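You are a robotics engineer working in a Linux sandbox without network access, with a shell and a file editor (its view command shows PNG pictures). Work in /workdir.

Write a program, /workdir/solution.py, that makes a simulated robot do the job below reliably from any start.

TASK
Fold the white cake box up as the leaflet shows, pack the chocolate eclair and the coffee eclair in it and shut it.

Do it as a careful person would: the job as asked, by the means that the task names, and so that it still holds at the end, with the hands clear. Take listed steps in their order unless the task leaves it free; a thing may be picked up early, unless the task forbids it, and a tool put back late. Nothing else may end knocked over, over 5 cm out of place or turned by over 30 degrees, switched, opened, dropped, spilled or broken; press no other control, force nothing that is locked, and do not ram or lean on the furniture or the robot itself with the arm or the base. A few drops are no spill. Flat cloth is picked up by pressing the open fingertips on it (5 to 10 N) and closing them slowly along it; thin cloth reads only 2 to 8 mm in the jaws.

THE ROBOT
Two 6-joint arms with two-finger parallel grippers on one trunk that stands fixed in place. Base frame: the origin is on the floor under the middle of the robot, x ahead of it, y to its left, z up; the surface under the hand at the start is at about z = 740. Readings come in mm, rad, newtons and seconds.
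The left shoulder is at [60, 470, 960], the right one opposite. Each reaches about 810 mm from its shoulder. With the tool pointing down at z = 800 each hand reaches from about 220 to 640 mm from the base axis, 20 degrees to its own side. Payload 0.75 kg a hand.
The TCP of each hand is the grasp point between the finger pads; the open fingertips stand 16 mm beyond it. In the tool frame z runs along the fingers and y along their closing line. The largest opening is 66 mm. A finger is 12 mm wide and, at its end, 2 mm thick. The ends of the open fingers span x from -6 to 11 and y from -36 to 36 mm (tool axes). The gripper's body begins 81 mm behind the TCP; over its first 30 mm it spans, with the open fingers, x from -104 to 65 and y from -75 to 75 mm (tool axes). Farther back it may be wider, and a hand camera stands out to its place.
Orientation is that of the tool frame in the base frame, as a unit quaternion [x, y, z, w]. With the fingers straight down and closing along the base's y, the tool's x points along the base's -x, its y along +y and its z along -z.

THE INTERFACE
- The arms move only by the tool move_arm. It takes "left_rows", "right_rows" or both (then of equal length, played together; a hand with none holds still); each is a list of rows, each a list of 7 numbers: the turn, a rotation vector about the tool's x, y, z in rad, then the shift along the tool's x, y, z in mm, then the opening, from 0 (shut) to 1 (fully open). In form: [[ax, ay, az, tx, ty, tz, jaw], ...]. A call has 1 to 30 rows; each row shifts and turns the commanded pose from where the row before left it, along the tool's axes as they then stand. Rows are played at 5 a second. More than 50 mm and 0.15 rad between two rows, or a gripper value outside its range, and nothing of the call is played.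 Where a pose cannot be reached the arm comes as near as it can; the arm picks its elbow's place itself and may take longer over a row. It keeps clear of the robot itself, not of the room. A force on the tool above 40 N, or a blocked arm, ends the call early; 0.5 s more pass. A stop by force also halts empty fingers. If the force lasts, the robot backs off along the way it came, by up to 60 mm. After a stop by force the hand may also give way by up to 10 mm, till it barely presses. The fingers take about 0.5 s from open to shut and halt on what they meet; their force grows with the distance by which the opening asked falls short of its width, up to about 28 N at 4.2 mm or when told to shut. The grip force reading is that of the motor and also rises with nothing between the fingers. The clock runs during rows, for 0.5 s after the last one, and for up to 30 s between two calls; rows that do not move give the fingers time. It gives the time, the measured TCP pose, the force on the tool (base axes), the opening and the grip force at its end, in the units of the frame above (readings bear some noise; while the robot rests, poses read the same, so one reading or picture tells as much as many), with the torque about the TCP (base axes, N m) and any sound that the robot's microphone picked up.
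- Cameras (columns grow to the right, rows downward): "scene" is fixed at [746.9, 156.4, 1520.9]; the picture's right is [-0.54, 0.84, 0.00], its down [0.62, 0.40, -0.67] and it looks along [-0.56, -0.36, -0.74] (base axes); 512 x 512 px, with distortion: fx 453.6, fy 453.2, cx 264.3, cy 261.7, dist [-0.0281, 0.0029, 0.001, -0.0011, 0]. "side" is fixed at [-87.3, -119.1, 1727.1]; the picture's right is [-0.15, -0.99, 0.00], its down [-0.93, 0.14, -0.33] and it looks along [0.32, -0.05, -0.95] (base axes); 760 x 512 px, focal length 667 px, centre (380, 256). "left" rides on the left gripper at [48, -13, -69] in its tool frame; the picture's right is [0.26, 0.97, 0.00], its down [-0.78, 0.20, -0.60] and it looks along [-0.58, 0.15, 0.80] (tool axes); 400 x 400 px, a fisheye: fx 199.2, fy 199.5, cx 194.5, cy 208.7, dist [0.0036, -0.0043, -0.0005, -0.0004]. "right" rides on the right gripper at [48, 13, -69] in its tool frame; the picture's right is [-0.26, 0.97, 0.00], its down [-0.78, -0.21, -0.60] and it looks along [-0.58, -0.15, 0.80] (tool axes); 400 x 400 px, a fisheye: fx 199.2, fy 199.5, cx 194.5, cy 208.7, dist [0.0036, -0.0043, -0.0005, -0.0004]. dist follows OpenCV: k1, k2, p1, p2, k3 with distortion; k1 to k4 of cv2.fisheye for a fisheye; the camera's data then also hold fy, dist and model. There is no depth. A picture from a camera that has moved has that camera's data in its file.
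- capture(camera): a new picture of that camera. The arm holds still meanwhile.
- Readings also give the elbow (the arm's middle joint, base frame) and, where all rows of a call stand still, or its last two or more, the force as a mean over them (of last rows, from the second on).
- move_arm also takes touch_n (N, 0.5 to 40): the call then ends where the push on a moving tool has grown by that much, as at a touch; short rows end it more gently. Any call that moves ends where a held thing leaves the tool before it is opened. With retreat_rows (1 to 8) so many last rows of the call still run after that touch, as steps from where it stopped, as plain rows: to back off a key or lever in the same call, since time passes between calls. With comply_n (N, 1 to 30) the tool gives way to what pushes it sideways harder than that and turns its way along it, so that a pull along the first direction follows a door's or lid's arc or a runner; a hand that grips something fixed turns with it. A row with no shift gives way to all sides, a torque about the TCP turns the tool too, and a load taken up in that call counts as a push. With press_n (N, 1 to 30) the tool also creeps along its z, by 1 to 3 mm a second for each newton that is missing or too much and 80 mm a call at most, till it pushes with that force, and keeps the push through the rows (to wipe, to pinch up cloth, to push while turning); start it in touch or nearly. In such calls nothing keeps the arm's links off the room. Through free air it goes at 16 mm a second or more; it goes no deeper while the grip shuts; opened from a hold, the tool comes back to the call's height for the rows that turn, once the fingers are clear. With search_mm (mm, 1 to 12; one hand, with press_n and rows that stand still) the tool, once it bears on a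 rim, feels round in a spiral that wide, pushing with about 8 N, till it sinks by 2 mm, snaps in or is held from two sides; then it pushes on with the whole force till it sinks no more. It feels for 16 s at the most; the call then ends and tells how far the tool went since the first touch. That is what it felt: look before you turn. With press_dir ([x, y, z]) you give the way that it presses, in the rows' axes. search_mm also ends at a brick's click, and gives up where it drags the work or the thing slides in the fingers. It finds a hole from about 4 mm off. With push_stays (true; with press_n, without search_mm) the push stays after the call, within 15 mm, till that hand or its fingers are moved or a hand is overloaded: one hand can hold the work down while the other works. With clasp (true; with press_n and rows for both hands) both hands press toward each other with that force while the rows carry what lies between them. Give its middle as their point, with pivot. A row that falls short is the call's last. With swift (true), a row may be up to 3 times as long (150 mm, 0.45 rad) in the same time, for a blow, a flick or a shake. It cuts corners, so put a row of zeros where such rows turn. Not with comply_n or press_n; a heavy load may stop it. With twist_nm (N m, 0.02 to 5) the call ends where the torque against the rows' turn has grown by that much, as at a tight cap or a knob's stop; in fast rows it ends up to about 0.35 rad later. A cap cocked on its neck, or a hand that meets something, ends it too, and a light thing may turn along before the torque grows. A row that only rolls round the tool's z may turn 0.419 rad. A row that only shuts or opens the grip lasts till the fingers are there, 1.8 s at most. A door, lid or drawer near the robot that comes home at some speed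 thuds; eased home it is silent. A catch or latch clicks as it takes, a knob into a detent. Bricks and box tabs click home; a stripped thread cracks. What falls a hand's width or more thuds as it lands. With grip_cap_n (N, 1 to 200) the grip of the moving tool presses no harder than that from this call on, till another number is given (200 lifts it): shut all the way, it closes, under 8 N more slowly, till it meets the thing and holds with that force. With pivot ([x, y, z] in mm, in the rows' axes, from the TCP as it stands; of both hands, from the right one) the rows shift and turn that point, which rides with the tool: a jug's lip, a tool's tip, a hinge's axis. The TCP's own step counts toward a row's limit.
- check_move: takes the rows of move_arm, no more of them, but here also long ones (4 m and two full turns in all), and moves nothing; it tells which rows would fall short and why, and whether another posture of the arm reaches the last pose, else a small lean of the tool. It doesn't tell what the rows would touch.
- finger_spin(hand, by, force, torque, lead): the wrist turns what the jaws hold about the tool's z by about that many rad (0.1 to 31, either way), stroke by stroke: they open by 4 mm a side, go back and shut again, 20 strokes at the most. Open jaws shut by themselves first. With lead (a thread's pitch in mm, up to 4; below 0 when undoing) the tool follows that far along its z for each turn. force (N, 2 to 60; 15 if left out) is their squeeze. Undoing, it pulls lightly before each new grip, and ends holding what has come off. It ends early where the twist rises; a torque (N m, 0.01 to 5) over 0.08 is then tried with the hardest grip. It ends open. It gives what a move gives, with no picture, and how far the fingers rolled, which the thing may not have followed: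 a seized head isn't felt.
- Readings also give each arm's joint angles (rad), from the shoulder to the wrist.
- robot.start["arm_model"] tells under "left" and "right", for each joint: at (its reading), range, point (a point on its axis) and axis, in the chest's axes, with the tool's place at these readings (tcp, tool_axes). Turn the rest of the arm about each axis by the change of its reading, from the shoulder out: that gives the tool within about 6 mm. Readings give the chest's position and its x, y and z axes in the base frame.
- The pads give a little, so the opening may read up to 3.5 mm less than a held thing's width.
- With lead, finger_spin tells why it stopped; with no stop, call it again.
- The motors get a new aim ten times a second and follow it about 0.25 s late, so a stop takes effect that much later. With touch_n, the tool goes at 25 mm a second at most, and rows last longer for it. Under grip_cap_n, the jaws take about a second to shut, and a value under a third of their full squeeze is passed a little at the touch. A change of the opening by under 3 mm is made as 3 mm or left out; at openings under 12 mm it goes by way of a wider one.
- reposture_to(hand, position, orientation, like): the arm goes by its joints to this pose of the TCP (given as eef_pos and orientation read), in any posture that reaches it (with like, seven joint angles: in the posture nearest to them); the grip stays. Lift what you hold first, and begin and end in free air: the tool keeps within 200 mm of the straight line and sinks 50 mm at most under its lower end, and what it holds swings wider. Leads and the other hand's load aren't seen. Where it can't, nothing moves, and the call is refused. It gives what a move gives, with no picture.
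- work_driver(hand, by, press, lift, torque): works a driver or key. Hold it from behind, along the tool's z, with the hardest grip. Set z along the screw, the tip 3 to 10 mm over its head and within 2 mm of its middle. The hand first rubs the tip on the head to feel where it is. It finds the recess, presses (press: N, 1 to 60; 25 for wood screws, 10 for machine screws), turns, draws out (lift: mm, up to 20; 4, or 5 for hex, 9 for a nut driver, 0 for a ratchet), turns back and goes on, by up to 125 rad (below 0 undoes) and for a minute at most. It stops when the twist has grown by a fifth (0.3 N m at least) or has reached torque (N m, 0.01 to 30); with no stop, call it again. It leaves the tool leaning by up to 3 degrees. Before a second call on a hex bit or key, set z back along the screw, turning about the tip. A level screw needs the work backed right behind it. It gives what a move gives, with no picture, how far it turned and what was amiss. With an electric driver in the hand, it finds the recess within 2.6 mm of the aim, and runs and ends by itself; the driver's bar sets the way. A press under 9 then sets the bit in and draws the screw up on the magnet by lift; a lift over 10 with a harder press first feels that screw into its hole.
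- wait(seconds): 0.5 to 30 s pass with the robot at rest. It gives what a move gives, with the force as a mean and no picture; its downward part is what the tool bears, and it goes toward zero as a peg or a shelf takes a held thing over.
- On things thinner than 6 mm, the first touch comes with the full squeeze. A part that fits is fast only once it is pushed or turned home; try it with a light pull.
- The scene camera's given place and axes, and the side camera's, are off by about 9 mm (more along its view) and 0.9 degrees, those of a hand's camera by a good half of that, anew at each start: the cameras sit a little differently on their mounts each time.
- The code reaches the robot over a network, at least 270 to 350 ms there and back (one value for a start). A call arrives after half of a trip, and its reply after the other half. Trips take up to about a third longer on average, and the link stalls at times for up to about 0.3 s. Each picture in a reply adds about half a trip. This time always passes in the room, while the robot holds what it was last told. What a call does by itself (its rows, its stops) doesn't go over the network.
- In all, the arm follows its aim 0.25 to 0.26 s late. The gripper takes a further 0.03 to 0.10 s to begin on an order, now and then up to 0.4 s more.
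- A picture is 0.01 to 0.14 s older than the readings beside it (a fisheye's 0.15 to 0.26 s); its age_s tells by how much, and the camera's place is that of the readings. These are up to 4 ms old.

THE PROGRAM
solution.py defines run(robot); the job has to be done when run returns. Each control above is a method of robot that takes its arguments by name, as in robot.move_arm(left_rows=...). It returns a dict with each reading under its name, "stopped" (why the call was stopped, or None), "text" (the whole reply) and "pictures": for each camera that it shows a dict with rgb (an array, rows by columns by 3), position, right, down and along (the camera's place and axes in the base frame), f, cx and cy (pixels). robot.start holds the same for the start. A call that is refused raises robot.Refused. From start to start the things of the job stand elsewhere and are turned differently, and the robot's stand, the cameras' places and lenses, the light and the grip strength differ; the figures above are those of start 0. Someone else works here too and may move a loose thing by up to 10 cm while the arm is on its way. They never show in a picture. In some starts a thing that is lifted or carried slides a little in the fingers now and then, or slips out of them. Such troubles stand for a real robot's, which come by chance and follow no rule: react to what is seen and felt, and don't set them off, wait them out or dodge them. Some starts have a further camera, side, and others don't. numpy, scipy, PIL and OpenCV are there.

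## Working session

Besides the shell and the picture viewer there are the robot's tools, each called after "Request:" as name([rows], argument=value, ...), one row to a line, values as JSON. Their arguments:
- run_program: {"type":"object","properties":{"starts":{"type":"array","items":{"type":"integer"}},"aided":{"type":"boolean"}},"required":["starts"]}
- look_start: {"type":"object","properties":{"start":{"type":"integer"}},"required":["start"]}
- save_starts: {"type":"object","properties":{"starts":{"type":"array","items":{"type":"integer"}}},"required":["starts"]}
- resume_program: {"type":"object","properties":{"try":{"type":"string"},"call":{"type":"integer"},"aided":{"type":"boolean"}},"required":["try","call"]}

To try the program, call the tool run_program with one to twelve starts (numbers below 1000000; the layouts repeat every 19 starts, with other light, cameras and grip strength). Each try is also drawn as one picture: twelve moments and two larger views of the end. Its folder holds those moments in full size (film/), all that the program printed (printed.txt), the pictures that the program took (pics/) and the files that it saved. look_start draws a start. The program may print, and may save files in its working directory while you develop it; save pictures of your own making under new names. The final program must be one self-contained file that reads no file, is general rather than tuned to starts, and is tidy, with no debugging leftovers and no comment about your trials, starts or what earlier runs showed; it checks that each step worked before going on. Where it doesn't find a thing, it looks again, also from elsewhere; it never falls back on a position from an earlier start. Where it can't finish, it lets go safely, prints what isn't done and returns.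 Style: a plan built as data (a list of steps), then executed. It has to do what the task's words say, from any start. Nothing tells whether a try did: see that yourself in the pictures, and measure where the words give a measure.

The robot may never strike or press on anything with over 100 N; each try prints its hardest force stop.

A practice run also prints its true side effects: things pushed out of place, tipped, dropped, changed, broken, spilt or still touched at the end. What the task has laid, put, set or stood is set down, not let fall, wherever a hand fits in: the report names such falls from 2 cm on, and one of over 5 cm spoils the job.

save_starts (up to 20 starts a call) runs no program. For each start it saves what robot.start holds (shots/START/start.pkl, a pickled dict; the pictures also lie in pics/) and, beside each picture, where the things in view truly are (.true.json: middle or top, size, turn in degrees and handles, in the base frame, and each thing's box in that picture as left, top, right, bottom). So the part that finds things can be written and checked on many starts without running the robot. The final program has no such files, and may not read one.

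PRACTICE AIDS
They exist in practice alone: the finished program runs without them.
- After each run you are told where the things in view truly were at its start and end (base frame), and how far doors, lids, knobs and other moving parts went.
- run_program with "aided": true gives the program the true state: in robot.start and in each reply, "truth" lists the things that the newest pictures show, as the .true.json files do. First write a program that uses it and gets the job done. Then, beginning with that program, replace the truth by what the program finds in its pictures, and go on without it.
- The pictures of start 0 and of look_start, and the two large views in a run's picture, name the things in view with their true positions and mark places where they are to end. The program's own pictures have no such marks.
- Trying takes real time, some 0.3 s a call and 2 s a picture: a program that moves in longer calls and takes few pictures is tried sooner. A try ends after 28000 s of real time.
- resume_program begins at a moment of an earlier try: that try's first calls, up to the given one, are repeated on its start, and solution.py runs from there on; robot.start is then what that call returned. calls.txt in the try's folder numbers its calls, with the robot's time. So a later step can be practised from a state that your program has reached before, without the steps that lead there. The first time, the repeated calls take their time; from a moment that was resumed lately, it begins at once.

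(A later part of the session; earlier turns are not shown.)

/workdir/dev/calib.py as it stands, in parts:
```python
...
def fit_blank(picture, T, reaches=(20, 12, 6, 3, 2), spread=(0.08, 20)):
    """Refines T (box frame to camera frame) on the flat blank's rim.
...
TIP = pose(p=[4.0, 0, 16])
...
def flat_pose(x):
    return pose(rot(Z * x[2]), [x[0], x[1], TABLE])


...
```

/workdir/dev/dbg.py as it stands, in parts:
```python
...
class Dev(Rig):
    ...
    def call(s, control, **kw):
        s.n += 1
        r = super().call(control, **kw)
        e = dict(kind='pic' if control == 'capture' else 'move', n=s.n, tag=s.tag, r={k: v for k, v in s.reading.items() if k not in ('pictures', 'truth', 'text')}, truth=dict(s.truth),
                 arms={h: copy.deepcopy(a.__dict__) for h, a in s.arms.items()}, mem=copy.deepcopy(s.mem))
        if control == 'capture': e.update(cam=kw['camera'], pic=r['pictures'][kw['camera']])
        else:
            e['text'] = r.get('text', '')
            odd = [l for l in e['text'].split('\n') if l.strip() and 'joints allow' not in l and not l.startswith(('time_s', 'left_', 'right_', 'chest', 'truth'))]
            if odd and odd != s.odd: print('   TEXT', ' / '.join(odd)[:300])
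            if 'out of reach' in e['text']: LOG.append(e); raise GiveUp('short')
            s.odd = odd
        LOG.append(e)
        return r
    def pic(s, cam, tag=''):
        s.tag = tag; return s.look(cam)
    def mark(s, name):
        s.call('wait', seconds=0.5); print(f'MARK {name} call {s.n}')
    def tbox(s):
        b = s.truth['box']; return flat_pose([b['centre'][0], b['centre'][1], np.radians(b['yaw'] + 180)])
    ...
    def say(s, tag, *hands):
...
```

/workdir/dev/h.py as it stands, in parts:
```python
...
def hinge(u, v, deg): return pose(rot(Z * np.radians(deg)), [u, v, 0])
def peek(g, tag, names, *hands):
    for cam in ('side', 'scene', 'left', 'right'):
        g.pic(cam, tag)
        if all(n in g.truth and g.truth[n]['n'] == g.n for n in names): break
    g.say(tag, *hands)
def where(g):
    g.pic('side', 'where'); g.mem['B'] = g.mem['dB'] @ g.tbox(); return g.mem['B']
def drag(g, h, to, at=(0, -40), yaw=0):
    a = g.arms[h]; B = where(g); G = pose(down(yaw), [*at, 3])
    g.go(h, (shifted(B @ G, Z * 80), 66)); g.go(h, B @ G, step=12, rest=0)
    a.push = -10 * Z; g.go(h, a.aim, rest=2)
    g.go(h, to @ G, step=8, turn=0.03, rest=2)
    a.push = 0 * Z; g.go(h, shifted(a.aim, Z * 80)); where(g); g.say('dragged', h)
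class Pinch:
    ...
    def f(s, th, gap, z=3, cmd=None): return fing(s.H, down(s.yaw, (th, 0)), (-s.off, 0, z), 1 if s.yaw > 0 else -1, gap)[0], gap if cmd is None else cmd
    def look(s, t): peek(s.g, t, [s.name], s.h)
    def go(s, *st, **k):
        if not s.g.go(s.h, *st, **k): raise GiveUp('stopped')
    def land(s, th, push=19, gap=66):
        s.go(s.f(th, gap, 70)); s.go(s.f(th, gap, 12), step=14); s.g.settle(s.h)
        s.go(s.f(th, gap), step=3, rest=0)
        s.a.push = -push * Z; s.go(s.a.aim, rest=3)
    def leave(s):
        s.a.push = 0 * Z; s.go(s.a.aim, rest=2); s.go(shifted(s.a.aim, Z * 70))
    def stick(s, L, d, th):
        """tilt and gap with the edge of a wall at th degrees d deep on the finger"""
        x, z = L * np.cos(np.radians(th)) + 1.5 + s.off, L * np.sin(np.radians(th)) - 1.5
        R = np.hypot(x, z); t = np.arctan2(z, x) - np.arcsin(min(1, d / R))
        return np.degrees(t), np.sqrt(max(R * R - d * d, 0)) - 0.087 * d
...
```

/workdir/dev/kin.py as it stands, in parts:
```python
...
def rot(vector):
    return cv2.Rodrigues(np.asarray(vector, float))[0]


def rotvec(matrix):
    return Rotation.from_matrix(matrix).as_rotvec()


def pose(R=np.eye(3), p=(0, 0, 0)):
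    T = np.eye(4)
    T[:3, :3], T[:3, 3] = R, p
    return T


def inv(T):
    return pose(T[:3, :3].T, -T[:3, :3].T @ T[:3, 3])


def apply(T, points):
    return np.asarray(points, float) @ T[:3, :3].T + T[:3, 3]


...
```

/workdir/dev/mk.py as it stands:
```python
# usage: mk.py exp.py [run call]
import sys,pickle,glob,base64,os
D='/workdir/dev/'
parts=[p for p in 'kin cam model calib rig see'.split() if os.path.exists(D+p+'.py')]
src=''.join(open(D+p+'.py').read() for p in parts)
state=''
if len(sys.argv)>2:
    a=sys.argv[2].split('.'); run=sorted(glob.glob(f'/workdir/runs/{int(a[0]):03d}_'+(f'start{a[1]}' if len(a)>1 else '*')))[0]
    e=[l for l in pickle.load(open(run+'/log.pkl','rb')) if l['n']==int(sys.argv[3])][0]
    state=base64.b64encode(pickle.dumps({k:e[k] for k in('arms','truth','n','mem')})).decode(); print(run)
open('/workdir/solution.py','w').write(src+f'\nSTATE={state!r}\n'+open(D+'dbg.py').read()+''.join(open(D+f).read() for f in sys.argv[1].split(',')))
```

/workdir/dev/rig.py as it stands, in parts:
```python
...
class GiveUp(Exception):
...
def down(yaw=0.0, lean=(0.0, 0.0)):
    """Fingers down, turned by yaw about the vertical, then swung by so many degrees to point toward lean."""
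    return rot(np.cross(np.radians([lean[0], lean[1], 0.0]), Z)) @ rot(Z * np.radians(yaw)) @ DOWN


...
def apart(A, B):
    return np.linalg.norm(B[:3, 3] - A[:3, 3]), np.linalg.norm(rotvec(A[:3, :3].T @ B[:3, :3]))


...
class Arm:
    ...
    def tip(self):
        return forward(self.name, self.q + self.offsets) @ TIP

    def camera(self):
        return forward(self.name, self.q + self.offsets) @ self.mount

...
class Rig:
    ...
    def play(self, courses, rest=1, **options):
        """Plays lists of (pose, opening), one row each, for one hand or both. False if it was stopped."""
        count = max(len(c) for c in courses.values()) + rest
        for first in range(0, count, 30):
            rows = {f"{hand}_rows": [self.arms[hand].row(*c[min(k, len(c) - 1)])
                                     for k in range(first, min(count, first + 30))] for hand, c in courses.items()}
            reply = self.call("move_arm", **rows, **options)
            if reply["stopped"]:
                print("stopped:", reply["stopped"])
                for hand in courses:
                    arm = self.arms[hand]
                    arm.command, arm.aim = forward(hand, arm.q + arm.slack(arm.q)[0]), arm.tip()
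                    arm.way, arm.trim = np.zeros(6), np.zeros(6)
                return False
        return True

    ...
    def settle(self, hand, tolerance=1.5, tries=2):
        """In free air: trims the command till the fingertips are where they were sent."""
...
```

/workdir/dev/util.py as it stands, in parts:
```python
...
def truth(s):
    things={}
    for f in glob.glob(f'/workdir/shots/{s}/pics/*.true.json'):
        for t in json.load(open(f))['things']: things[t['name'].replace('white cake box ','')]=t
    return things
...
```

Request:
resume_program(try="021_start2", call=34, aided=true)

```text
start 2: the program ran to its end; ended at 207 s after 60 calls; force stops 1, the hardest at 40 N; side effects: cake box is still touched; picture: runs/023_start2/film.png
truly, at the start (base frame, mm): white cake box middle [349.0, -236.0, 741.0], turned -177.0 degrees; chocolate eclair middle [478.0, 201.0, 756.0], turned -105.0 degrees; white cake box inside top [349.0, -238.0, 743.0], turned -177.0 degrees; coffee eclair middle [458.0, 127.0, 756.0], turned -105.0 degrees; white cake box left side middle [455.0, -230.0, 741.0], turned to 0.0 degrees (shut 90.0, open 0.0); white cake box left back ear middle [461.0, -341.0, 741.0], turned to 0.0 degrees (shut 90.0, open 0.0); white cake box back wall middle [355.0, -347.0, 741.0], turned to -0.0 degrees (shut 90.0, open 0.0); white cake box left front ear middle [448.0, -118.0, 741.0], turned to -0.0 degrees (shut 90.0, open 0.0); cake box leaflet middle [674.0, -267.0, 873.0], turned -89.0 degrees; white cake box front wall middle [343.0, -125.0, 741.0], turned to -0.0 degrees (shut 90.0, open 0.0); small baking tray middle [468.0, 164.0, 745.0], turned -105.0 degrees; white cake box right side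 middle [243.0, -242.0, 741.0], turned to 0.0 degrees (shut 90.0, open 0.0); white cake box left lid wing middle [457.0, -451.0, 741.0], turned to 0.0 degrees (shut 90.0, open 0.0); white cake box wall top middle [341.0, -97.0, 741.0], turned to -0.0 degrees (shut 90.0, open 0.0); white cake box right back ear middle [249.0, -352.0, 741.0], turned to 0.0 degrees (shut 90.0, open 0.0); white cake box lid middle [361.0, -453.0, 741.0], turned to 0.0 degrees (shut 90.0, open 0.0)
truly, at the end (base frame, mm): white cake box middle [395.0, -204.0, 741.0], turned -178.0 degrees; chocolate eclair middle [478.0, 201.0, 756.0], turned -105.0 degrees; white cake box inside top [395.0, -206.0, 743.0], turned -178.0 degrees; coffee eclair middle [458.0, 127.0, 756.0], turned -105.0 degrees; white cake box right side middle [289.0, -207.0, 745.0], turned to 8.3 degrees (shut 90.0, open 0.0); white cake box right front ear middle [287.0, -95.0, 745.0], turned to 0.2 degrees (shut 90.0, open 0.0); white cake box right back ear middle [293.0, -318.0, 745.0], turned to 0.2 degrees (shut 90.0, open 0.0); white cake box front wall middle [392.0, -93.0, 742.0], turned to 0.3 degrees (shut 90.0, open 0.0); white cake box back wall middle [398.0, -316.0, 742.0], turned to 0.1 degrees (shut 90.0, open 0.0); white cake box wall top middle [392.0, -65.0, 742.0], turned to -0.0 degrees (shut 90.0, open 0.0); white cake box inner wall middle [391.0, -38.0, 742.0], turned to -0.0 degrees (shut 90.0, open 0.0); white cake box left side middle [499.0, -202.0, 751.0], turned to 23.0 degrees (shut 90.0, open 0.0); white cake box right lid wing middle [305.0, -427.0, 742.0], turned to 0.0 degrees (shut 90.0, open 0.0); white cake box left front ear middle [496.0, -89.0, 751.0], turned to -0.0 degrees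 (shut 90.0, open 0.0); white cake box left back ear middle [502.0, -312.0, 751.0], turned to 0.2 degrees (shut 90.0, open 0.0); white cake box lid middle [401.0, -422.0, 742.0], turned to -0.2 degrees (shut 90.0, open 0.0)
truly, parts that move: white cake box left side turns from 90 (shut) to 0 (open) degrees: 0 at the start, 0 to 60.4 on the way, 23 at the end; white cake box left back ear turns from 90 (shut) to 0 (open) degrees: 0 at the start, 0 to 0.2 on the way, 0.2 at the end; white cake box back wall turns from 90 (shut) to 0 (open) degrees: -0 at the start, -0 to 1 on the way, 0.1 at the end; white cake box left front ear turns from 90 (shut) to 0 (open) degrees: -0 at the start, -0 to -0 on the way, -0 at the end; white cake box front wall turns from 90 (shut) to 0 (open) degrees: -0 at the start, -0 to 0.3 on the way, 0.3 at the end; white cake box right side turns from 90 (shut) to 0 (open) degrees: 0 at the start, 0 to 24.6 on the way, 8.3 at the end; white cake box left lid wing turns from 90 (shut) to 0 (open) degrees: 0 at the start, 0 to 0.5 on the way, 0.5 at the end; white cake box wall top turns from 90 (shut) to 0 (open) degrees: -0 at the start, -0.1 to -0 on the way, -0 at the end
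[42] pinch: r 99,-3,-1 e 1,-3,-3 w63.5 g9 F 9,5,8 |  | 386,-211,741 2
[44] lift: r 93,-3,7 e -5,-3,-5 w50.2 g0 F 3,3,12 | far side=3 | 388,-211,741 2
[46] back: r 99,-2,-1 e -3,-2,-3 w66.1 g0 F -12,-7,25 |  | 385,-212,741 2
[47] pinch: r 98,-1,-1 e -2,-1,-3 w63.5 g9 F 12,7,10 | far side=4 | 386,-211,741 2
[49] lift: r 92,-4,16 e -2,-4,-5 w49.9 g0 F 4,2,6 | far side=20 | 380,-213,741 2
[51] back: r 101,-1,-1 e -2,-1,-3 w66.1 g0 F -11,-6,24 |  | 377,-213,741 2
[52] pinch: r 94,-0,-1 e -5,-0,-3 w51.6 g3 F 1,1,14 |  | 379,-213,741 2
[55] lift: r 89,-3,14 e 0,-3,-4 w41.8 g9 F 7,4,9 | far side=60 | 375,-214,741 2
[57] back: r 101,-1,-1 e -2,-1,-3 w66.1 g0 F -10,-6,23 | far side=32 | 371,-215,741 3
[60] upright: r 80,-3,9 e 6,-3,4 w38.0 g10 F 8,4,14 | far side=59 | 366,-217,741 2
[64] rest: r 96,-1,84 e -0,-1,-2 w59.7 g0 F 1,0,-8 | far side=29 | 370,-214,741 2
MARK half call 65
[73] over: r 64,-4,6 e 5,-4,-1 w12.8 g0 F 4,1,19 | far side=23 | 371,-216,741 2
[77] done: r 86,-1,83 e 1,-1,-1 w66.1 g0 F 2,2,-8 |  | 369,-216,741 2
MARK wall call 78
[85] dragged: r 8,-47,82 e -0,-2,-1 w66.1 g0 F -0,-0,-8 |  | 397,-205,741 1
[91] pinch: r -102,-2,-0 e -4,-2,-2 w58.6 g9 F -8,-6,24 |  | 395,-205,741 2
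[93] lift: r -99,-1,10 e -4,-1,-1 w57.1 g9 F -9,-8,24 | near side=25 | 395,-205,741 2
   TEXT stops so far: 1, the hardest at 40 N / stopped in row 2 (right hand): the force on the tool passed its limit at 40 N (the readings are from after the stop); the commanded pose is now the measured one
stopped: stopped in row 2 (right hand): the force on the tool passed its limit at 40 N (the readings are from after the stop); the commanded pose is now the measured one
GIVEUP stopped
```

```bash
cd /workdir && python3 - <<'EOF'
s=open('dev/h.py').read()
s=s[:s.index('    def stick(')]+'''
def reach(L, off, th, theta):
    """gap at which the outer finger meets a wall at theta, and how far up the finger the wall's edge is"""
    t, c, s = np.radians(th), np.cos(np.radians(theta)), np.sin(np.radians(theta))
    k = np.linspace(0, L, 100); x, z = off + k * c + 1.5 * s, k * s - 1.5 * c - 1.5
    along, up = x * np.cos(t) + z * np.sin(t), z * np.cos(t) - x * np.sin(t)
    return (along - 0.087 * up)[up >= min(0, up[-1])].max(), up[-1]
def path(L, off, r, end, th0, top=43, rate=2.5):
    d = reach(L, off, th0, r)[1]; tilts = np.arange(th0, top + 0.1, 0.25); out = []
    for theta in np.linspace(r, end, int((end - r) / rate) + 1):
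        ok = [t for t in tilts if reach(L, off, t, theta)[1] >= d - 1e-6] or [th0]
        th = max(ok[-1], out[-1][0] if out else th0)
        out.append((th, reach(L, off, th, theta)[0]))
    return out
def stroke(g, h, Hb, L, name, yaw, goal, pull=6):
    peek(g, 'see', [name]); r = max(0, g.truth[name]['now'])
    off = float(np.clip(62 - L * np.cos(np.radians(r)) - 1.5, 8, 40))
    if r < 5: th0, end, hold, cap, rate = -2.2, r + 22, 2.5, 10, 4
    elif r < 20: th0, end, hold, cap, rate = 0, 1.3 * r + 32, 4, 10, 3
    elif r < 50: th0, end, hold, cap, rate = 2, min(120, 2 * r + 45), 5, 14, 2.5
    else: th0, end, hold, cap, rate = 4, goal / 0.6, 10, 26, 2.5
    p = Pinch(g, h, Hb, name, yaw, off); P = path(L, off, r, end, th0, rate=rate)
    p.land(th0, push=18)
    p.go(p.f(*P[0], cmd=P[0][1] - 7), rest=4, grip_cap_n=cap); w = p.a.width
    rows = []
    for k, (th, gap) in enumerate(P):
        p.off = off + pull * min(1, (k + 1) / 4); rows.append(p.f(th, gap, cmd=gap - (8 if r < 20 else 4 if r < 50 else 3)))
    if not g.play({h: rows}): raise GiveUp('stop')
    g.call('wait', seconds=hold); p.look(f'r{r:.0f} off{off:.0f} w{w:.0f}/{P[0][1]:.0f} ->{end:.0f} th{th:.0f} gap{gap:.0f}')
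    p.a.push = -6 * Z; p.go(p.f(th, gap + 8), p.f(min(th, 25), 66), rest=0); p.leave()
    return r >= 50
def wall(g, h, Hb, L, name, yaw, goal):
    for k in range(7):
        if stroke(g, h, Hb, L, name, yaw, goal): break
    peek(g, 'done', [name]); g.mark(name)
'''
s=s.replace("""    g.say(tag, *hands)
def where""","""    if hands or tag != 'see': g.say(tag, *hands)
def where""")
s=s.replace("g.pic('side', 'where'); g.mem","g.truth['box']['n'] == g.n or g.pic('side', 'where'); g.mem")
open('dev/h.py','w').write(s)
EOF
cat > dev/e7.py <<'EOF'
def main(g):
    h = 'right'
    wall(g, h, hinge(81.5, 0, 0), 49, 'far side', 90, 86)
    drag(g, h, flat_pose([400, -200, 0]))
    wall(g, h, hinge(-81.5, 0, 180), 49, 'near side', -90, 86)
EOF
python3 dev/mk.py prep.py,h.py,e7.py 21 34
```

```text
/workdir/runs/021_start2
```

Request:
resume_program(try="021_start2", call=34, aided=true)

```text
start 2: the program ran to its end; ended at 238 s after 80 calls; force stops 1, the hardest at 40 N; side effects: cake box left side is still touched; picture: runs/024_start2/film.png
truly, at the start (base frame, mm): white cake box middle [349.0, -236.0, 741.0], turned -177.0 degrees; chocolate eclair middle [478.0, 201.0, 756.0], turned -105.0 degrees; white cake box inside top [349.0, -238.0, 743.0], turned -177.0 degrees; coffee eclair middle [458.0, 127.0, 756.0], turned -105.0 degrees; white cake box left side middle [455.0, -230.0, 741.0], turned to 0.0 degrees (shut 90.0, open 0.0); white cake box left back ear middle [461.0, -341.0, 741.0], turned to 0.0 degrees (shut 90.0, open 0.0); white cake box back wall middle [355.0, -347.0, 741.0], turned to -0.0 degrees (shut 90.0, open 0.0); white cake box left front ear middle [448.0, -118.0, 741.0], turned to -0.0 degrees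 (shut 90.0, open 0.0); cake box leaflet middle [674.0, -267.0, 873.0], turned -89.0 degrees; white cake box front wall middle [343.0, -125.0, 741.0], turned to -0.0 degrees (shut 90.0, open 0.0); small baking tray middle [468.0, 164.0, 745.0], turned -105.0 degrees; white cake box right side middle [243.0, -242.0, 741.0], turned to 0.0 degrees (shut 90.0, open 0.0); white cake box left lid wing middle [457.0, -451.0, 741.0], turned to 0.0 degrees (shut 90.0, open 0.0); white cake box wall top middle [341.0, -97.0, 741.0], turned to -0.0 degrees (shut 90.0, open 0.0); white cake box right back ear middle [249.0, -352.0, 741.0], turned to 0.0 degrees (shut 90.0, open 0.0); white cake box lid middle [361.0, -453.0, 741.0], turned to 0.0 degrees (shut 90.0, open 0.0)
truly, at the end (base frame, mm): white cake box middle [267.0, -233.0, 741.0], turned -177.0 degrees; chocolate eclair middle [478.0, 201.0, 756.0], turned -105.0 degrees; white cake box inside top [267.0, -235.0, 743.0], turned -177.0 degrees; coffee eclair middle [458.0, 127.0, 756.0], turned -105.0 degrees; white cake box left side middle [357.0, -228.0, 765.0], turned to 69.3 degrees (shut 90.0, open 0.0); white cake box left front ear middle [350.0, -116.0, 764.0], turned to -0.0 degrees (shut 90.0, open 0.0); white cake box left back ear middle [363.0, -338.0, 764.0], turned to 0.2 degrees (shut 90.0, open 0.0); white cake box front wall middle [260.0, -122.0, 742.0], turned to 0.5 degrees (shut 90.0, open 0.0); white cake box back wall middle [273.0, -344.0, 742.0], turned to 0.1 degrees (shut 90.0, open 0.0); white cake box wall top middle [259.0, -94.0, 742.0], turned to -0.0 degrees (shut 90.0, open 0.0); white cake box inner wall middle [257.0, -67.0, 742.0], turned to -0.0 degrees (shut 90.0, open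 0.0); white cake box right side middle [161.0, -239.0, 742.0], turned to 0.3 degrees (shut 90.0, open 0.0); white cake box right front ear middle [154.0, -127.0, 742.0], turned to 0.2 degrees (shut 90.0, open 0.0); white cake box right back ear middle [167.0, -350.0, 742.0], turned to 0.2 degrees (shut 90.0, open 0.0); white cake box left lid wing middle [375.0, -448.0, 742.0], turned to 0.1 degrees (shut 90.0, open 0.0); white cake box lid middle [279.0, -450.0, 742.0], turned to -0.1 degrees (shut 90.0, open 0.0)
truly, parts that move: white cake box left side turns from 90 (shut) to 0 (open) degrees: 0 at the start, 0 to 69.3 on the way, 69.3 at the end; white cake box left back ear turns from 90 (shut) to 0 (open) degrees: 0 at the start, 0 to 0.2 on the way, 0.2 at the end; white cake box back wall turns from 90 (shut) to 0 (open) degrees: -0 at the start, -0 to 0.1 on the way, 0.1 at the end; white cake box left front ear turns from 90 (shut) to 0 (open) degrees: -0 at the start, -0 to -0 on the way, -0 at the end; white cake box front wall turns from 90 (shut) to 0 (open) degrees: -0 at the start, -0 to 0.5 on the way, 0.5 at the end; white cake box right side turns from 90 (shut) to 0 (open) degrees: 0 at the start, 0 to 0.3 on the way, 0.3 at the end; white cake box left lid wing turns from 90 (shut) to 0 (open) degrees: 0 at the start, 0 to 0.1 on the way, 0.1 at the end; white cake box wall top turns from 90 (shut) to 0 (open) degrees: -0 at the start, -0 to -0 on the way, -0 at the end
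[43] r0 off12 w62/61 ->22 th16 gap60: r 91,-5,7 e -1,-5,-4 w51.3 g0 F 6,4,7 | far side=2 | 381,-213,741 1
[55] r2 off12 w61/60 ->24 th16 gap59: r 92,-5,7 e -0,-5,-4 w50.8 g0 F 9,4,7 | far side=7 | 369,-215,741 1
[68] r7 off12 w62/60 ->41 th28 gap58: r 88,-6,12 e -1,-6,-4 w49.9 g0 F 5,1,7 | far side=14 | 352,-218,741 1
[80] r14 off13 w62/60 ->50 th29 gap56: r 88,-7,13 e 1,-7,-4 w47.8 g1 F 7,4,6 | far side=38 | 332,-221,741 1
[92] r18 off14 w62/60 ->56 th29 gap55: r 86,-7,12 e 0,-7,-4 w47.3 g3 F 6,4,5 | far side=46 | 312,-225,741 2
[104] r22 off15 w55/60 ->90 th43 gap43: r 81,-7,17 e 5,-7,-0 w43.8 g12 F 6,-1,18 | far side=60 | 291,-229,741 2
   TEXT stops so far: 1, the hardest at 40 N / stopped in row 25 (right hand): the force on the tool passed its limit at 40 N (the readings are from after the stop); the commanded pose is now the measured one
stopped: stopped in row 25 (right hand): the force on the tool passed its limit at 40 N (the readings are from after the stop); the commanded pose is now the measured one
GIVEUP stop
```

```bash
cd /workdir
cat > dev/e7.py <<'EOF'
def true_tips(g, h, H, tag):
    a = g.arms[h]; pic = g.pic(h, tag); B = g.mem['dB'] @ g.tbox()
    T, _, n = fit_blank(pic, inv(a.camera()) @ B)
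    P = inv(H) @ inv(T) @ inv(a.mount) @ TIP; Q = inv(H) @ inv(B) @ a.tip(); w = a.width / 2
    print(tag, n, 'seen', apply(P, [[0, -w, 0], [0, w, 0]])[:, ::2].ravel(), 'read', apply(Q, [[0, -w, 0], [0, w, 0]])[:, ::2].ravel(), 'rot', np.degrees(rotvec(P[:3, :3] @ Q[:3, :3].T)), 'w', a.width, g.reading[h + '_finger_force'], g.reading[h + '_wrist_force'], g.truth['far side']['now'], g.truth['box']['centre'][0])
def main(g):
    h = 'right'; Hb = hinge(81.5, 0, 0); L = 49; off = 12
    p = Pinch(g, h, Hb, 'far side', 90, off); f = p.f; tt = lambda t: true_tips(g, h, Hb, t)
    p.go(f(-2.2, 66, 70)); p.go(f(-2.2, 66, 12), step=14, rest=3); g.settle(h); tt('hover')
    p.go(f(-2.2, 66), step=3, rest=3); tt('touch')
    p.a.push = -18 * Z; p.go(p.a.aim, rest=4); tt('push')
    p.go(f(-2.2, 61, cmd=54), rest=5, grip_cap_n=10); tt('pinch')
    p.go(f(3, 61, cmd=53), rest=2); tt('3')
    p.go(f(9, 60.5, cmd=52), rest=2); tt('9')
    p.go(f(16, 60, cmd=52), rest=2); tt('16')
    p.go(f(16, 66), rest=2); tt('open')
    p.leave(); tt('left')
EOF
python3 dev/mk.py prep.py,h.py,e7.py 21 34
```

```text
/workdir/runs/021_start2
```

Request:
resume_program(try="021_start2", call=34, aided=true)

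```text
start 2: the program ran to its end; ended at 107 s after 22 calls; force stops 0; side effects: none; picture: runs/025_start2/film.png
truly, at the start (base frame, mm): white cake box middle [349.0, -236.0, 741.0], turned -177.0 degrees; chocolate eclair middle [478.0, 201.0, 756.0], turned -105.0 degrees; white cake box inside top [349.0, -238.0, 743.0], turned -177.0 degrees; coffee eclair middle [458.0, 127.0, 756.0], turned -105.0 degrees; white cake box left side middle [455.0, -230.0, 741.0], turned to 0.0 degrees (shut 90.0, open 0.0); white cake box left back ear middle [461.0, -341.0, 741.0], turned to 0.0 degrees (shut 90.0, open 0.0); white cake box back wall middle [355.0, -347.0, 741.0], turned to -0.0 degrees (shut 90.0, open 0.0); white cake box left front ear middle [448.0, -118.0, 741.0], turned to -0.0 degrees (shut 90.0, open 0.0); cake box leaflet middle [674.0, -267.0, 873.0], turned -89.0 degrees; white cake box front wall middle [343.0, -125.0, 741.0], turned to -0.0 degrees (shut 90.0, open 0.0); small baking tray middle [468.0, 164.0, 745.0], turned -105.0 degrees; white cake box right side middle [243.0, -242.0, 741.0], turned to 0.0 degrees (shut 90.0, open 0.0); white cake box left lid wing middle [457.0, -451.0, 741.0], turned to 0.0 degrees (shut 90.0, open 0.0); white cake box wall top middle [341.0, -97.0, 741.0], turned to -0.0 degrees (shut 90.0, open 0.0); white cake box right back ear middle [249.0, -352.0, 741.0], turned to 0.0 degrees (shut 90.0, open 0.0); white cake box lid middle [361.0, -453.0, 741.0], turned to 0.0 degrees (shut 90.0, open 0.0)
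truly, at the end (base frame, mm): white cake box middle [384.0, -212.0, 741.0], turned -178.0 degrees; chocolate eclair middle [478.0, 201.0, 756.0], turned -105.0 degrees; white cake box inside top [384.0, -214.0, 743.0], turned -178.0 degrees; coffee eclair middle [458.0, 127.0, 756.0], turned -105.0 degrees; white cake box left side middle [490.0, -209.0, 744.0], turned to 6.1 degrees (shut 90.0, open 0.0); white cake box left front ear middle [486.0, -96.0, 744.0], turned to 0.0 degrees (shut 90.0, open 0.0); white cake box left back ear middle [493.0, -319.0, 744.0], turned to 0.2 degrees (shut 90.0, open 0.0); white cake box front wall middle [380.0, -101.0, 742.0], turned to 0.0 degrees (shut 90.0, open 0.0); white cake box back wall middle [388.0, -323.0, 742.0], turned to 0.0 degrees (shut 90.0, open 0.0); white cake box wall top middle [379.0, -73.0, 742.0], turned to -0.0 degrees (shut 90.0, open 0.0); cake box leaflet middle [674.0, -267.0, 873.0], turned -89.0 degrees; white cake box inner wall middle [378.0, -45.0, 742.0], turned to -0.0 degrees (shut 90.0, open 0.0); white cake box right side middle [278.0, -215.0, 742.0], turned to 0.2 degrees (shut 90.0, open 0.0); white cake box left lid wing middle [487.0, -429.0, 742.0], turned to 0.0 degrees (shut 90.0, open 0.0); white cake box right front ear middle [274.0, -103.0, 742.0], turned to -0.0 degrees (shut 90.0, open 0.0); white cake box right back ear middle [282.0, -326.0, 742.0], turned to 0.2 degrees (shut 90.0, open 0.0)
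truly, parts that move: white cake box left side turns from 90 (shut) to 0 (open) degrees: 0 at the start, 0 to 23.4 on the way, 6.1 at the end; white cake box left back ear turns from 90 (shut) to 0 (open) degrees: 0 at the start, 0 to 0.2 on the way, 0.2 at the end; white cake box back wall turns from 90 (shut) to 0 (open) degrees: -0 at the start, -0 to 0.1 on the way, 0 at the end; white cake box left front ear turns from 90 (shut) to 0 (open) degrees: -0 at the start, -0 to -0 on the way, 0 at the end; white cake box front wall turns from 90 (shut) to 0 (open) degrees: -0 at the start, -0 to -0 on the way, 0 at the end; white cake box right side turns from 90 (shut) to 0 (open) degrees: 0 at the start, 0 to 0.2 on the way, 0.2 at the end; white cake box left lid wing turns from 90 (shut) to 0 (open) degrees: 0 at the start, 0 to 0 on the way, 0 at the end; white cake box wall top turns from 90 (shut) to 0 (open) degrees: -0 at the start, -0 to -0 on the way, -0 at the end
hover 105 seen [ 53.   12.1 -13.1  14. ] read [ 54.    8.6 -12.1  11.3] rot [-1.  -0.7  1. ] w 66.1 0.1 [-2.8, -1.7, 3.8] 0.1 386.0
touch 103 seen [ 53.2   2.4 -12.9   4.2] read [ 54.   -0.1 -12.    2.6] rot [-0.7 -0.8  1.2] w 66.1 0.0 [0.9, -1.0, 4.5] 0.1 386.0
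push 105 seen [ 52.7   1.6 -13.1   3.6] read [ 53.8  -2.7 -11.9   0.1] rot [-1.  -0.7  1. ] w 65.8 0.0 [-4.6, -3.3, 21.6] 0.1 386.0
pinch 101 seen [ 46.8   3.9 -14.    7.6] read [ 48.3  -2.6 -12.5   0.1] rot [-1.5  0.9  0.7] w 60.9 9.0 [12.2, 7.7, 7.9] 0.2 386.0
3 87 seen [ 48.2   1.3 -12.7   0.2] read [ 47.9   3.  -13.    0.1] rot [-0.5  1.7  1.3] w 60.9 7.6 [11.6, 7.9, 9.0] 7.0 386.0
9 74 seen [ 49.4  -0.4 -10.6  -6.2] read [ 47.2   9.2 -12.4   0.2] rot [0.6 3.1 2.1] w 60.3 8.6 [12.1, 8.4, 9.7] 14.5 386.0
16 54 seen [49.   0.7 -9.4 -9.8] read [ 45.2  16.2 -12.    0.1] rot [0.2 5.5 2. ] w 59.4 7.7 [11.2, 7.5, 8.9] 23.4 386.0
open 94 seen [ 51.2  15.9 -12.    0. ] read [ 51.2  17.6 -11.6  -0. ] rot [-0.5  1.6  1.4] w 65.2 0.2 [-8.2, -6.1, 22.1] 6.1 384.0
left 97 seen [55.9 80.2 -7.8 62.7] read [ 52.6  88.3 -10.9  70.2] rot [1.4 0.6 2. ] w 66.1 0.1 [-0.4, -0.9, -9.2] 6.1 384.0
```

```bash
cd /workdir
python3 - <<'EOF'
s=open('dev/h.py').read()
s=s[:s.index('def stroke(')]+'''def wall(g, h, Hb, L, name, yaw, top=55, off=12):
    p = Pinch(g, h, Hb, name, yaw, off); f = p.f; a = p.a
    p.land(-2.5, push=18); w = L + off
    for k, (th0, th, hold) in enumerate([(-2.5, 17, 14), (-1, 27, 20), (0, 37, 24)]):
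        p.go(f(th0, w - 2, cmd=w - 12), rest=4, grip_cap_n=10); w0 = w = a.width
        p.go(f(th, w - 2, cmd=w - 12), turn=0.05, rest=hold); p.look(f'lift {w0}')
        p.go(f(th, w + 5), f(0, w + 5), turn=0.07, rest=1); p.look('back'); w = w0 - (2, 6, 8)[k]
    rows = []
    for gap in np.arange(w, 4, -3.0):
        p.off = min(off, 1.5 + gap * 0.2); rows.append(f(0, gap))
    if not g.play({h: rows}, rest=3, grip_cap_n=28): raise GiveUp('stop')
    p.look('closed')
    W = lambda th, gap, rho=8: (p.H @ pose(rot(-Y * np.radians(th)), [0, 0, 1.5]) @ pose(down(yaw), [0, 0, rho]), gap)
    a.push = -5 * Z
    p.go(*[W(th, 0) for th in np.linspace(0, top, 16)], rest=2); g.call('wait', seconds=9); p.look('wrench')
    a.push = 0 * Z
    p.go(*[W(th, 0) for th in np.linspace(top, 0, 9)], W(0, 30), W(0, 30, 80)); p.look('done'); g.mark(name)
'''
open('dev/h.py','w').write(s)
EOF
cat > dev/e7.py <<'EOF'
def main(g):
    h = 'right'
    wall(g, h, hinge(81.5, 0, 0), 49, 'far side', 90)
    drag(g, h, flat_pose([400, -200, 0]))
    wall(g, h, hinge(-81.5, 0, 180), 49, 'near side', -90)
EOF
python3 dev/mk.py prep.py,h.py,e7.py 21 34
```

```text
/workdir/runs/021_start2
```

Request:
resume_program(try="021_start2", call=34, aided=true)

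```text
start 2: the program ran to its end; ended at 151 s after 25 calls; force stops 0; side effects: cake box left side is still touched; picture: runs/026_start2/film.png
truly, at the start (base frame, mm): white cake box middle [349.0, -236.0, 741.0], turned -177.0 degrees; chocolate eclair middle [478.0, 201.0, 756.0], turned -105.0 degrees; white cake box inside top [349.0, -238.0, 743.0], turned -177.0 degrees; coffee eclair middle [458.0, 127.0, 756.0], turned -105.0 degrees; white cake box left side middle [455.0, -230.0, 741.0], turned to 0.0 degrees (shut 90.0, open 0.0); white cake box left back ear middle [461.0, -341.0, 741.0], turned to 0.0 degrees (shut 90.0, open 0.0); white cake box back wall middle [355.0, -347.0, 741.0], turned to -0.0 degrees (shut 90.0, open 0.0); white cake box left front ear middle [448.0, -118.0, 741.0], turned to -0.0 degrees (shut 90.0, open 0.0); cake box leaflet middle [674.0, -267.0, 873.0], turned -89.0 degrees; white cake box front wall middle [343.0, -125.0, 741.0], turned to -0.0 degrees (shut 90.0, open 0.0); small baking tray middle [468.0, 164.0, 745.0], turned -105.0 degrees; white cake box right side middle [243.0, -242.0, 741.0], turned to 0.0 degrees (shut 90.0, open 0.0); white cake box left lid wing middle [457.0, -451.0, 741.0], turned to 0.0 degrees (shut 90.0, open 0.0); white cake box wall top middle [341.0, -97.0, 741.0], turned to -0.0 degrees (shut 90.0, open 0.0); white cake box right back ear middle [249.0, -352.0, 741.0], turned to 0.0 degrees (shut 90.0, open 0.0); white cake box lid middle [361.0, -453.0, 741.0], turned to 0.0 degrees (shut 90.0, open 0.0)
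truly, at the end (base frame, mm): white cake box middle [400.0, -207.0, 742.0], turned -174.0 degrees; chocolate eclair middle [478.0, 201.0, 756.0], turned -105.0 degrees; white cake box inside top [400.0, -208.0, 743.0], turned -174.0 degrees; coffee eclair middle [458.0, 127.0, 756.0], turned -105.0 degrees; white cake box left side middle [462.0, -201.0, 757.0], turned to 140.0 degrees (shut 90.0, open 0.0); white cake box left front ear middle [454.0, -89.0, 760.0], turned to -6.9 degrees (shut 90.0, open 0.0); white cake box front wall middle [389.0, -96.0, 742.0], turned to 0.0 degrees (shut 90.0, open 0.0); white cake box left back ear middle [475.0, -311.0, 760.0], turned to -7.0 degrees (shut 90.0, open 0.0); white cake box back wall middle [411.0, -318.0, 742.0], turned to 0.1 degrees (shut 90.0, open 0.0); white cake box wall top middle [387.0, -68.0, 742.0], turned to -0.0 degrees (shut 90.0, open 0.0); white cake box right side middle [294.0, -217.0, 742.0], turned to 0.2 degrees (shut 90.0, open 0.0); white cake box inner wall middle [384.0, -41.0, 742.0], turned to -0.0 degrees (shut 90.0, open 0.0); white cake box right front ear middle [284.0, -105.0, 742.0], turned to 0.2 degrees (shut 90.0, open 0.0); white cake box right back ear middle [305.0, -327.0, 742.0], turned to 0.2 degrees (shut 90.0, open 0.0); white cake box lid middle [421.0, -423.0, 742.0], turned to -0.1 degrees (shut 90.0, open 0.0); white cake box left lid wing middle [517.0, -417.0, 742.0], turned to 0.0 degrees (shut 90.0, open 0.0)
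truly, parts that move: white cake box left side turns from 90 (shut) to 0 (open) degrees: 0 at the start, 0 to 140 on the way, 140 at the end; white cake box left back ear turns from 90 (shut) to 0 (open) degrees: 0 at the start, -7 to 0.2 on the way, -7 at the end; white cake box back wall turns from 90 (shut) to 0 (open) degrees: -0 at the start, -0 to 0.1 on the way, 0.1 at the end; white cake box left front ear turns from 90 (shut) to 0 (open) degrees: -0 at the start, -6.9 to -0 on the way, -6.9 at the end; white cake box front wall turns from 90 (shut) to 0 (open) degrees: -0 at the start, -0 to 0.3 on the way, 0 at the end; white cake box right side turns from 90 (shut) to 0 (open) degrees: 0 at the start, 0 to 0.2 on the way, 0.2 at the end; white cake box left lid wing turns from 90 (shut) to 0 (open) degrees: 0 at the start, 0 to 0 on the way, 0 at the end; white cake box wall top turns from 90 (shut) to 0 (open) degrees: -0 at the start, -0 to -0 on the way, -0 at the end
[43] lift 61.5: r 97,-2,9 e -1,-2,-2 w59.7 g8 F 9,7,9 | far side=25 | 384,-212,741 2
[45] back: r 99,-1,-0 e -4,-1,-3 w66.1 g1 F -11,-7,23 | far side=8 | 383,-213,741 2
[48] lift 60.9: r 92,-4,12 e -4,-4,-5 w48.7 g0 F 1,-0,7 | far side=16 | 373,-216,741 3
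[50] back: r 98,-3,-0 e -5,-3,-3 w66.1 g0 F -13,-9,24 |  | 369,-216,741 3
[54] lift 45.8: r 86,-4,15 e -1,-4,-2 w44.1 g9 F 7,4,10 | far side=54 | 371,-216,741 3
[56] back: r 91,-2,0 e -4,-2,-3 w51.3 g1 F -12,-7,21 | far side=26 | 369,-217,741 3
[58] closed: r 89,-0,11 e 7,-0,8 w24.4 g23 F 12,6,17 | far side=42 | 369,-217,741 3
   TEXT stopped in row 18 (right hand): the held thing left the tool; the commanded pose is now the measured one
stopped: stopped in row 18 (right hand): the held thing left the tool; the commanded pose is now the measured one
GIVEUP stopped
```

```bash
cd /workdir
python3 - <<'EOF'
s=open('dev/h.py').read()
s=s[:s.index('def reach(')]+'''def stroke(g, h, Hb, L, name, yaw, r):
    edge = L * np.cos(np.radians(r)) + 1.5 * np.sin(np.radians(r))
    off = float(np.clip(61 - edge, 8, 14)); w = off + edge - 0.087 * L * np.sin(np.radians(r))
    th0, th, hold, cap = (-2.8, 17, 14, 9) if r < 5 else (-1, 18 + r * 0.4, 22, 7)
    p = Pinch(g, h, Hb, name, yaw, off); f = p.f; p.land(th0, push=18, hover=25)
    p.go(f(th0, w, cmd=w - 9), rest=5, grip_cap_n=cap); w0 = p.a.width
    p.go(f(th, w0 - 1.5, cmd=w0 - 10), turn=0.05, rest=hold); p.look(f'r{r:.0f} w{w0:.0f}/{w:.0f}')
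    p.a.push = 0 * Z; p.go(p.a.aim, f(th, 66), f(0, 66, 25), rest=1)
def wrench(g, h, Hb, L, name, yaw, r, top=55):
    off = 9; p = Pinch(g, h, Hb, name, yaw, off); f = p.f; a = p.a; p.land(0, push=16, hover=25)
    rows = []
    for gap in np.arange(off + L * np.cos(np.radians(r)), 4, -3.0):
        p.off = min(off, 1.5 + gap * 0.2); rows.append(f(0, gap))
    g.play({h: rows}, rest=3, grip_cap_n=28); p.look(f'r{r:.0f} closed')
    W = lambda th, gap, rho=7: (p.H @ pose(rot(-Y * np.radians(th)), [0, 0, 1.5]) @ pose(down(yaw), [0, 0, rho]), gap)
    a.push = -5 * Z; th = 0
    for k in range(3):
        if g.go(h, *[W(t, 0) for t in np.arange(th, top, 3.5)], W(top, 0), rest=2): break
        th = np.degrees(np.arccos(-a.tip()[2, 2]))
    g.call('wait', seconds=9); p.look('wrench')
    a.push = 0 * Z
    p.go(*[W(th, 0) for th in np.linspace(top, 0, 9)], W(0, 30), W(0, 30, 80)); p.look('done')
def wall(g, h, Hb, L, name, yaw):
    for k in range(9):
        peek(g, 'see', [name]); r = max(0, g.truth[name]['now'])
        if r > 27: break
        stroke(g, h, Hb, L, name, yaw, r)
    wrench(g, h, Hb, L, name, yaw, r); g.mark(name)
'''
s=s.replace("def land(s, th, push=19, gap=66):\n        s.go(s.f(th, gap, 70)); s.go(s.f(th, gap, 12), step=14); s.g.settle(s.h)","def land(s, th, push=19, gap=66, hover=70):\n        if apart(s.a.aim, s.f(th, gap)[0])[0] > 50: s.go(s.f(th, gap, 70))\n        s.go(s.f(th, gap, 12), step=14); s.g.settle(s.h)")
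open('dev/h.py','w').write(s)
s=open('dev/dbg.py').read()
s=s.replace("if odd and odd != s.odd: print","odd = [l for l in odd if not l.startswith(('stops so far', 'stopped in'))]\n            if odd and odd != s.odd: print")
open('dev/dbg.py','w').write(s)
s=open('dev/rig.py').read()
s=s.replace('print("stopped:", reply["stopped"])','print("stopped:", reply["stopped"][:90])')
open('dev/rig.py','w').write(s)
EOF
python3 dev/mk.py prep.py,h.py,e7.py 21 34
```

```text
/workdir/runs/021_start2
```

Request:
resume_program(try="021_start2", call=34, aided=true)

```text
start 2: the program ran to its end; ended at 229 s after 70 calls; force stops 4, the hardest at 47 N; side effects: none; picture: runs/027_start2/film.png
truly, at the start (base frame, mm): white cake box middle [349.0, -236.0, 741.0], turned -177.0 degrees; chocolate eclair middle [478.0, 201.0, 756.0], turned -105.0 degrees; white cake box inside top [349.0, -238.0, 743.0], turned -177.0 degrees; coffee eclair middle [458.0, 127.0, 756.0], turned -105.0 degrees; white cake box left side middle [455.0, -230.0, 741.0], turned to 0.0 degrees (shut 90.0, open 0.0); white cake box left back ear middle [461.0, -341.0, 741.0], turned to 0.0 degrees (shut 90.0, open 0.0); white cake box back wall middle [355.0, -347.0, 741.0], turned to -0.0 degrees (shut 90.0, open 0.0); white cake box left front ear middle [448.0, -118.0, 741.0], turned to -0.0 degrees (shut 90.0, open 0.0); cake box leaflet middle [674.0, -267.0, 873.0], turned -89.0 degrees; white cake box front wall middle [343.0, -125.0, 741.0], turned to -0.0 degrees (shut 90.0, open 0.0); small baking tray middle [468.0, 164.0, 745.0], turned -105.0 degrees; white cake box right side middle [243.0, -242.0, 741.0], turned to 0.0 degrees (shut 90.0, open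 0.0); white cake box left lid wing middle [457.0, -451.0, 741.0], turned to 0.0 degrees (shut 90.0, open 0.0); white cake box wall top middle [341.0, -97.0, 741.0], turned to -0.0 degrees (shut 90.0, open 0.0); white cake box right back ear middle [249.0, -352.0, 741.0], turned to 0.0 degrees (shut 90.0, open 0.0); white cake box lid middle [361.0, -453.0, 741.0], turned to 0.0 degrees (shut 90.0, open 0.0)
truly, at the end (base frame, mm): white cake box middle [399.0, -202.0, 741.0], turned -177.0 degrees; chocolate eclair middle [478.0, 201.0, 756.0], turned -105.0 degrees; white cake box inside top [399.0, -204.0, 743.0], turned -177.0 degrees; coffee eclair middle [458.0, 127.0, 756.0], turned -105.0 degrees; white cake box right side middle [293.0, -207.0, 745.0], turned to 8.0 degrees (shut 90.0, open 0.0); white cake box right front ear middle [288.0, -95.0, 745.0], turned to 0.6 degrees (shut 90.0, open 0.0); white cake box right back ear middle [299.0, -318.0, 745.0], turned to 0.4 degrees (shut 90.0, open 0.0); white cake box front wall middle [394.0, -91.0, 742.0], turned to 0.3 degrees (shut 90.0, open 0.0); white cake box back wall middle [404.0, -314.0, 742.0], turned to 0.1 degrees (shut 90.0, open 0.0); white cake box wall top middle [393.0, -63.0, 742.0], turned to 0.0 degrees (shut 90.0, open 0.0); white cake box left side middle [484.0, -199.0, 766.0], turned to 81.4 degrees (shut 90.0, open 0.0); white cake box inner wall middle [392.0, -36.0, 742.0], turned to 0.0 degrees (shut 90.0, open 0.0); white cake box left front ear middle [480.0, -86.0, 766.0], turned to -1.2 degrees (shut 90.0, open 0.0); white cake box left back ear middle [490.0, -309.0, 766.0], turned to -1.2 degrees (shut 90.0, open 0.0); white cake box right lid wing middle [313.0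, -427.0, 742.0], turned to 0.5 degrees (shut 90.0, open 0.0); white cake box lid middle [409.0, -419.0, 742.0], turned to -0.1 degrees (shut 90.0, open 0.0)
truly, parts that move: white cake box left side turns from 90 (shut) to 0 (open) degrees: 0 at the start, 0 to 137.6 on the way, 81.4 at the end; white cake box left back ear turns from 90 (shut) to 0 (open) degrees: 0 at the start, -6.4 to 0.2 on the way, -1.2 at the end; white cake box back wall turns from 90 (shut) to 0 (open) degrees: -0 at the start, -0.2 to 1 on the way, 0.1 at the end; white cake box left front ear turns from 90 (shut) to 0 (open) degrees: -0 at the start, -6.4 to -0 on the way, -1.2 at the end; white cake box front wall turns from 90 (shut) to 0 (open) degrees: -0 at the start, -0 to 0.8 on the way, 0.3 at the end; white cake box right side turns from 90 (shut) to 0 (open) degrees: 0 at the start, 0 to 24.1 on the way, 8 at the end; white cake box left lid wing turns from 90 (shut) to 0 (open) degrees: 0 at the start, 0 to 0.1 on the way, 0.1 at the end; white cake box wall top turns from 90 (shut) to 0 (open) degrees: -0 at the start, -0 to -0 on the way, 0 at the end
[44] r0 w63/61: r 98,-1,10 e -1,-1,-2 w60.6 g9 F 8,6,11 | far side=26 | 385,-212,741 2
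[54] r9 w62/60: r 96,-4,10 e -1,-4,-4 w52.2 g0 F 6,3,7 | far side=14 | 378,-213,741 2
[64] r14 w62/60: r 93,-1,12 e -3,-1,-3 w56.8 g5 F 8,7,8 | far side=47 | 374,-214,741 2
[73] r24 w59/58: r 90,-3,13 e -3,-3,-4 w48.7 g2 F 5,3,6 | far side=52 | 364,-216,741 3
[80] r29 closed: r 87,-2,13 e 5,-2,10 w14.5 g21 F 1,-1,23 | far side=65 | 350,-220,741 3
stopped: stopped in row 19 (right hand): the force on the tool passed its limit at 47 N (the readin
stopped: stopped in row 4 (right hand): the force on the tool passed its limit at 40 N (the reading
stopped: stopped in row 4 (right hand): the force on the tool passed its limit at 40 N (the reading
[85] wrench: r 76,1,11 e -0,-0,-0 w2.0 g32 F -1,-0,3 | back=1 far back ear=-6 far front ear=-6 far side=138 front=1 near side=3 | 355,-217,746 5 t3
[87] done: r 80,-2,78 e -1,-2,-4 w29.9 g0 F -1,0,-7 | back=0 far back ear=-1 far front ear=-1 far side=82 near front ear=1 near side=1 | 357,-223,742 4
MARK far side call 88
[93] dragged: r 4,-47,79 e -2,-1,-4 w66.1 g0 F -1,-0,-9 | front=0 | 397,-204,741 3
[103] r1 w56/61: r -101,0,10 e -6,0,-1 w53.4 g7 F -11,-8,22 | near side=24 | 396,-203,741 3
stopped: stopped in row 3 (right hand): the force on the tool passed its limit at 40 N (the reading
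GIVEUP stopped
```

```bash
cd /workdir
python3 - <<'EOF'
s=open('dev/h.py').read()
a=s.index('def stroke('); b=s.index('def wrench(')
s=s[:a]+'''def stroke(g, h, Hb, L, name, yaw, r):
    edge = L * np.cos(np.radians(r)) + 1.5 * np.sin(np.radians(r))
    off, th0, th, hold, cap, push = (9, -2.8, 17, 12, 9, 18) if r < 5 else (6, -1, 26, 14, 10, 17) if r < 13 else (4, 0, 42, 28, 12, 14)
    w = off + edge - 0.087 * L * np.sin(np.radians(r)); wide = min(66, w + 12)
    p = Pinch(g, h, Hb, name, yaw, off); f = p.f; p.land(th0, push=push, gap=wide)
    p.go(f(th0, w, cmd=w - 9), rest=5, grip_cap_n=cap); w0 = p.a.width
    if r >= 5: p.off = 3
    w1 = w0 - 1.5 - (off - p.off)
    g.go(h, f(th, w1, cmd=w1 - 9), turn=0.05, rest=hold); p.look(f'r{r:.0f} w{w0:.0f}/{w:.0f}')
    p.a.push = 0 * Z; p.sure(p.a.aim, p.a.aim, f(th, wide, 5), f(0, wide, 25), rest=1)
'''+s[b:]
s=s.replace("    def land(s,","    def sure(s, *st, **k):\n        for i in range(4):\n            if s.g.go(s.h, *st, **k): return\n    def land(s,")
s=s.replace("if r > 27: break","if r > 41: break").replace("off = 9; p = Pinch(g, h, Hb, name, yaw, off); f = p.f; a = p.a; p.land(0, push=16, hover=25)","off = 6; p = Pinch(g, h, Hb, name, yaw, off); f = p.f; a = p.a; p.land(0, push=12, gap=54)")
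s=s.replace("rows = []\n    for gap in np.arange(off + L","rows = [f(0, 48)]\n    for gap in np.arange(off + L")
open('dev/h.py','w').write(s)
s=open('dev/rig.py').read()
s=s.replace("""                    arm.way, arm.trim = np.zeros(6), np.zeros(6)
                return False""","""                    arm.way, arm.trim, arm.load = np.zeros(6), np.zeros(6), np.zeros(3)
                return False""")
open('dev/rig.py','w').write(s)
EOF
python3 dev/mk.py prep.py,h.py,e7.py 21 34
```

```text
/workdir/runs/021_start2
```

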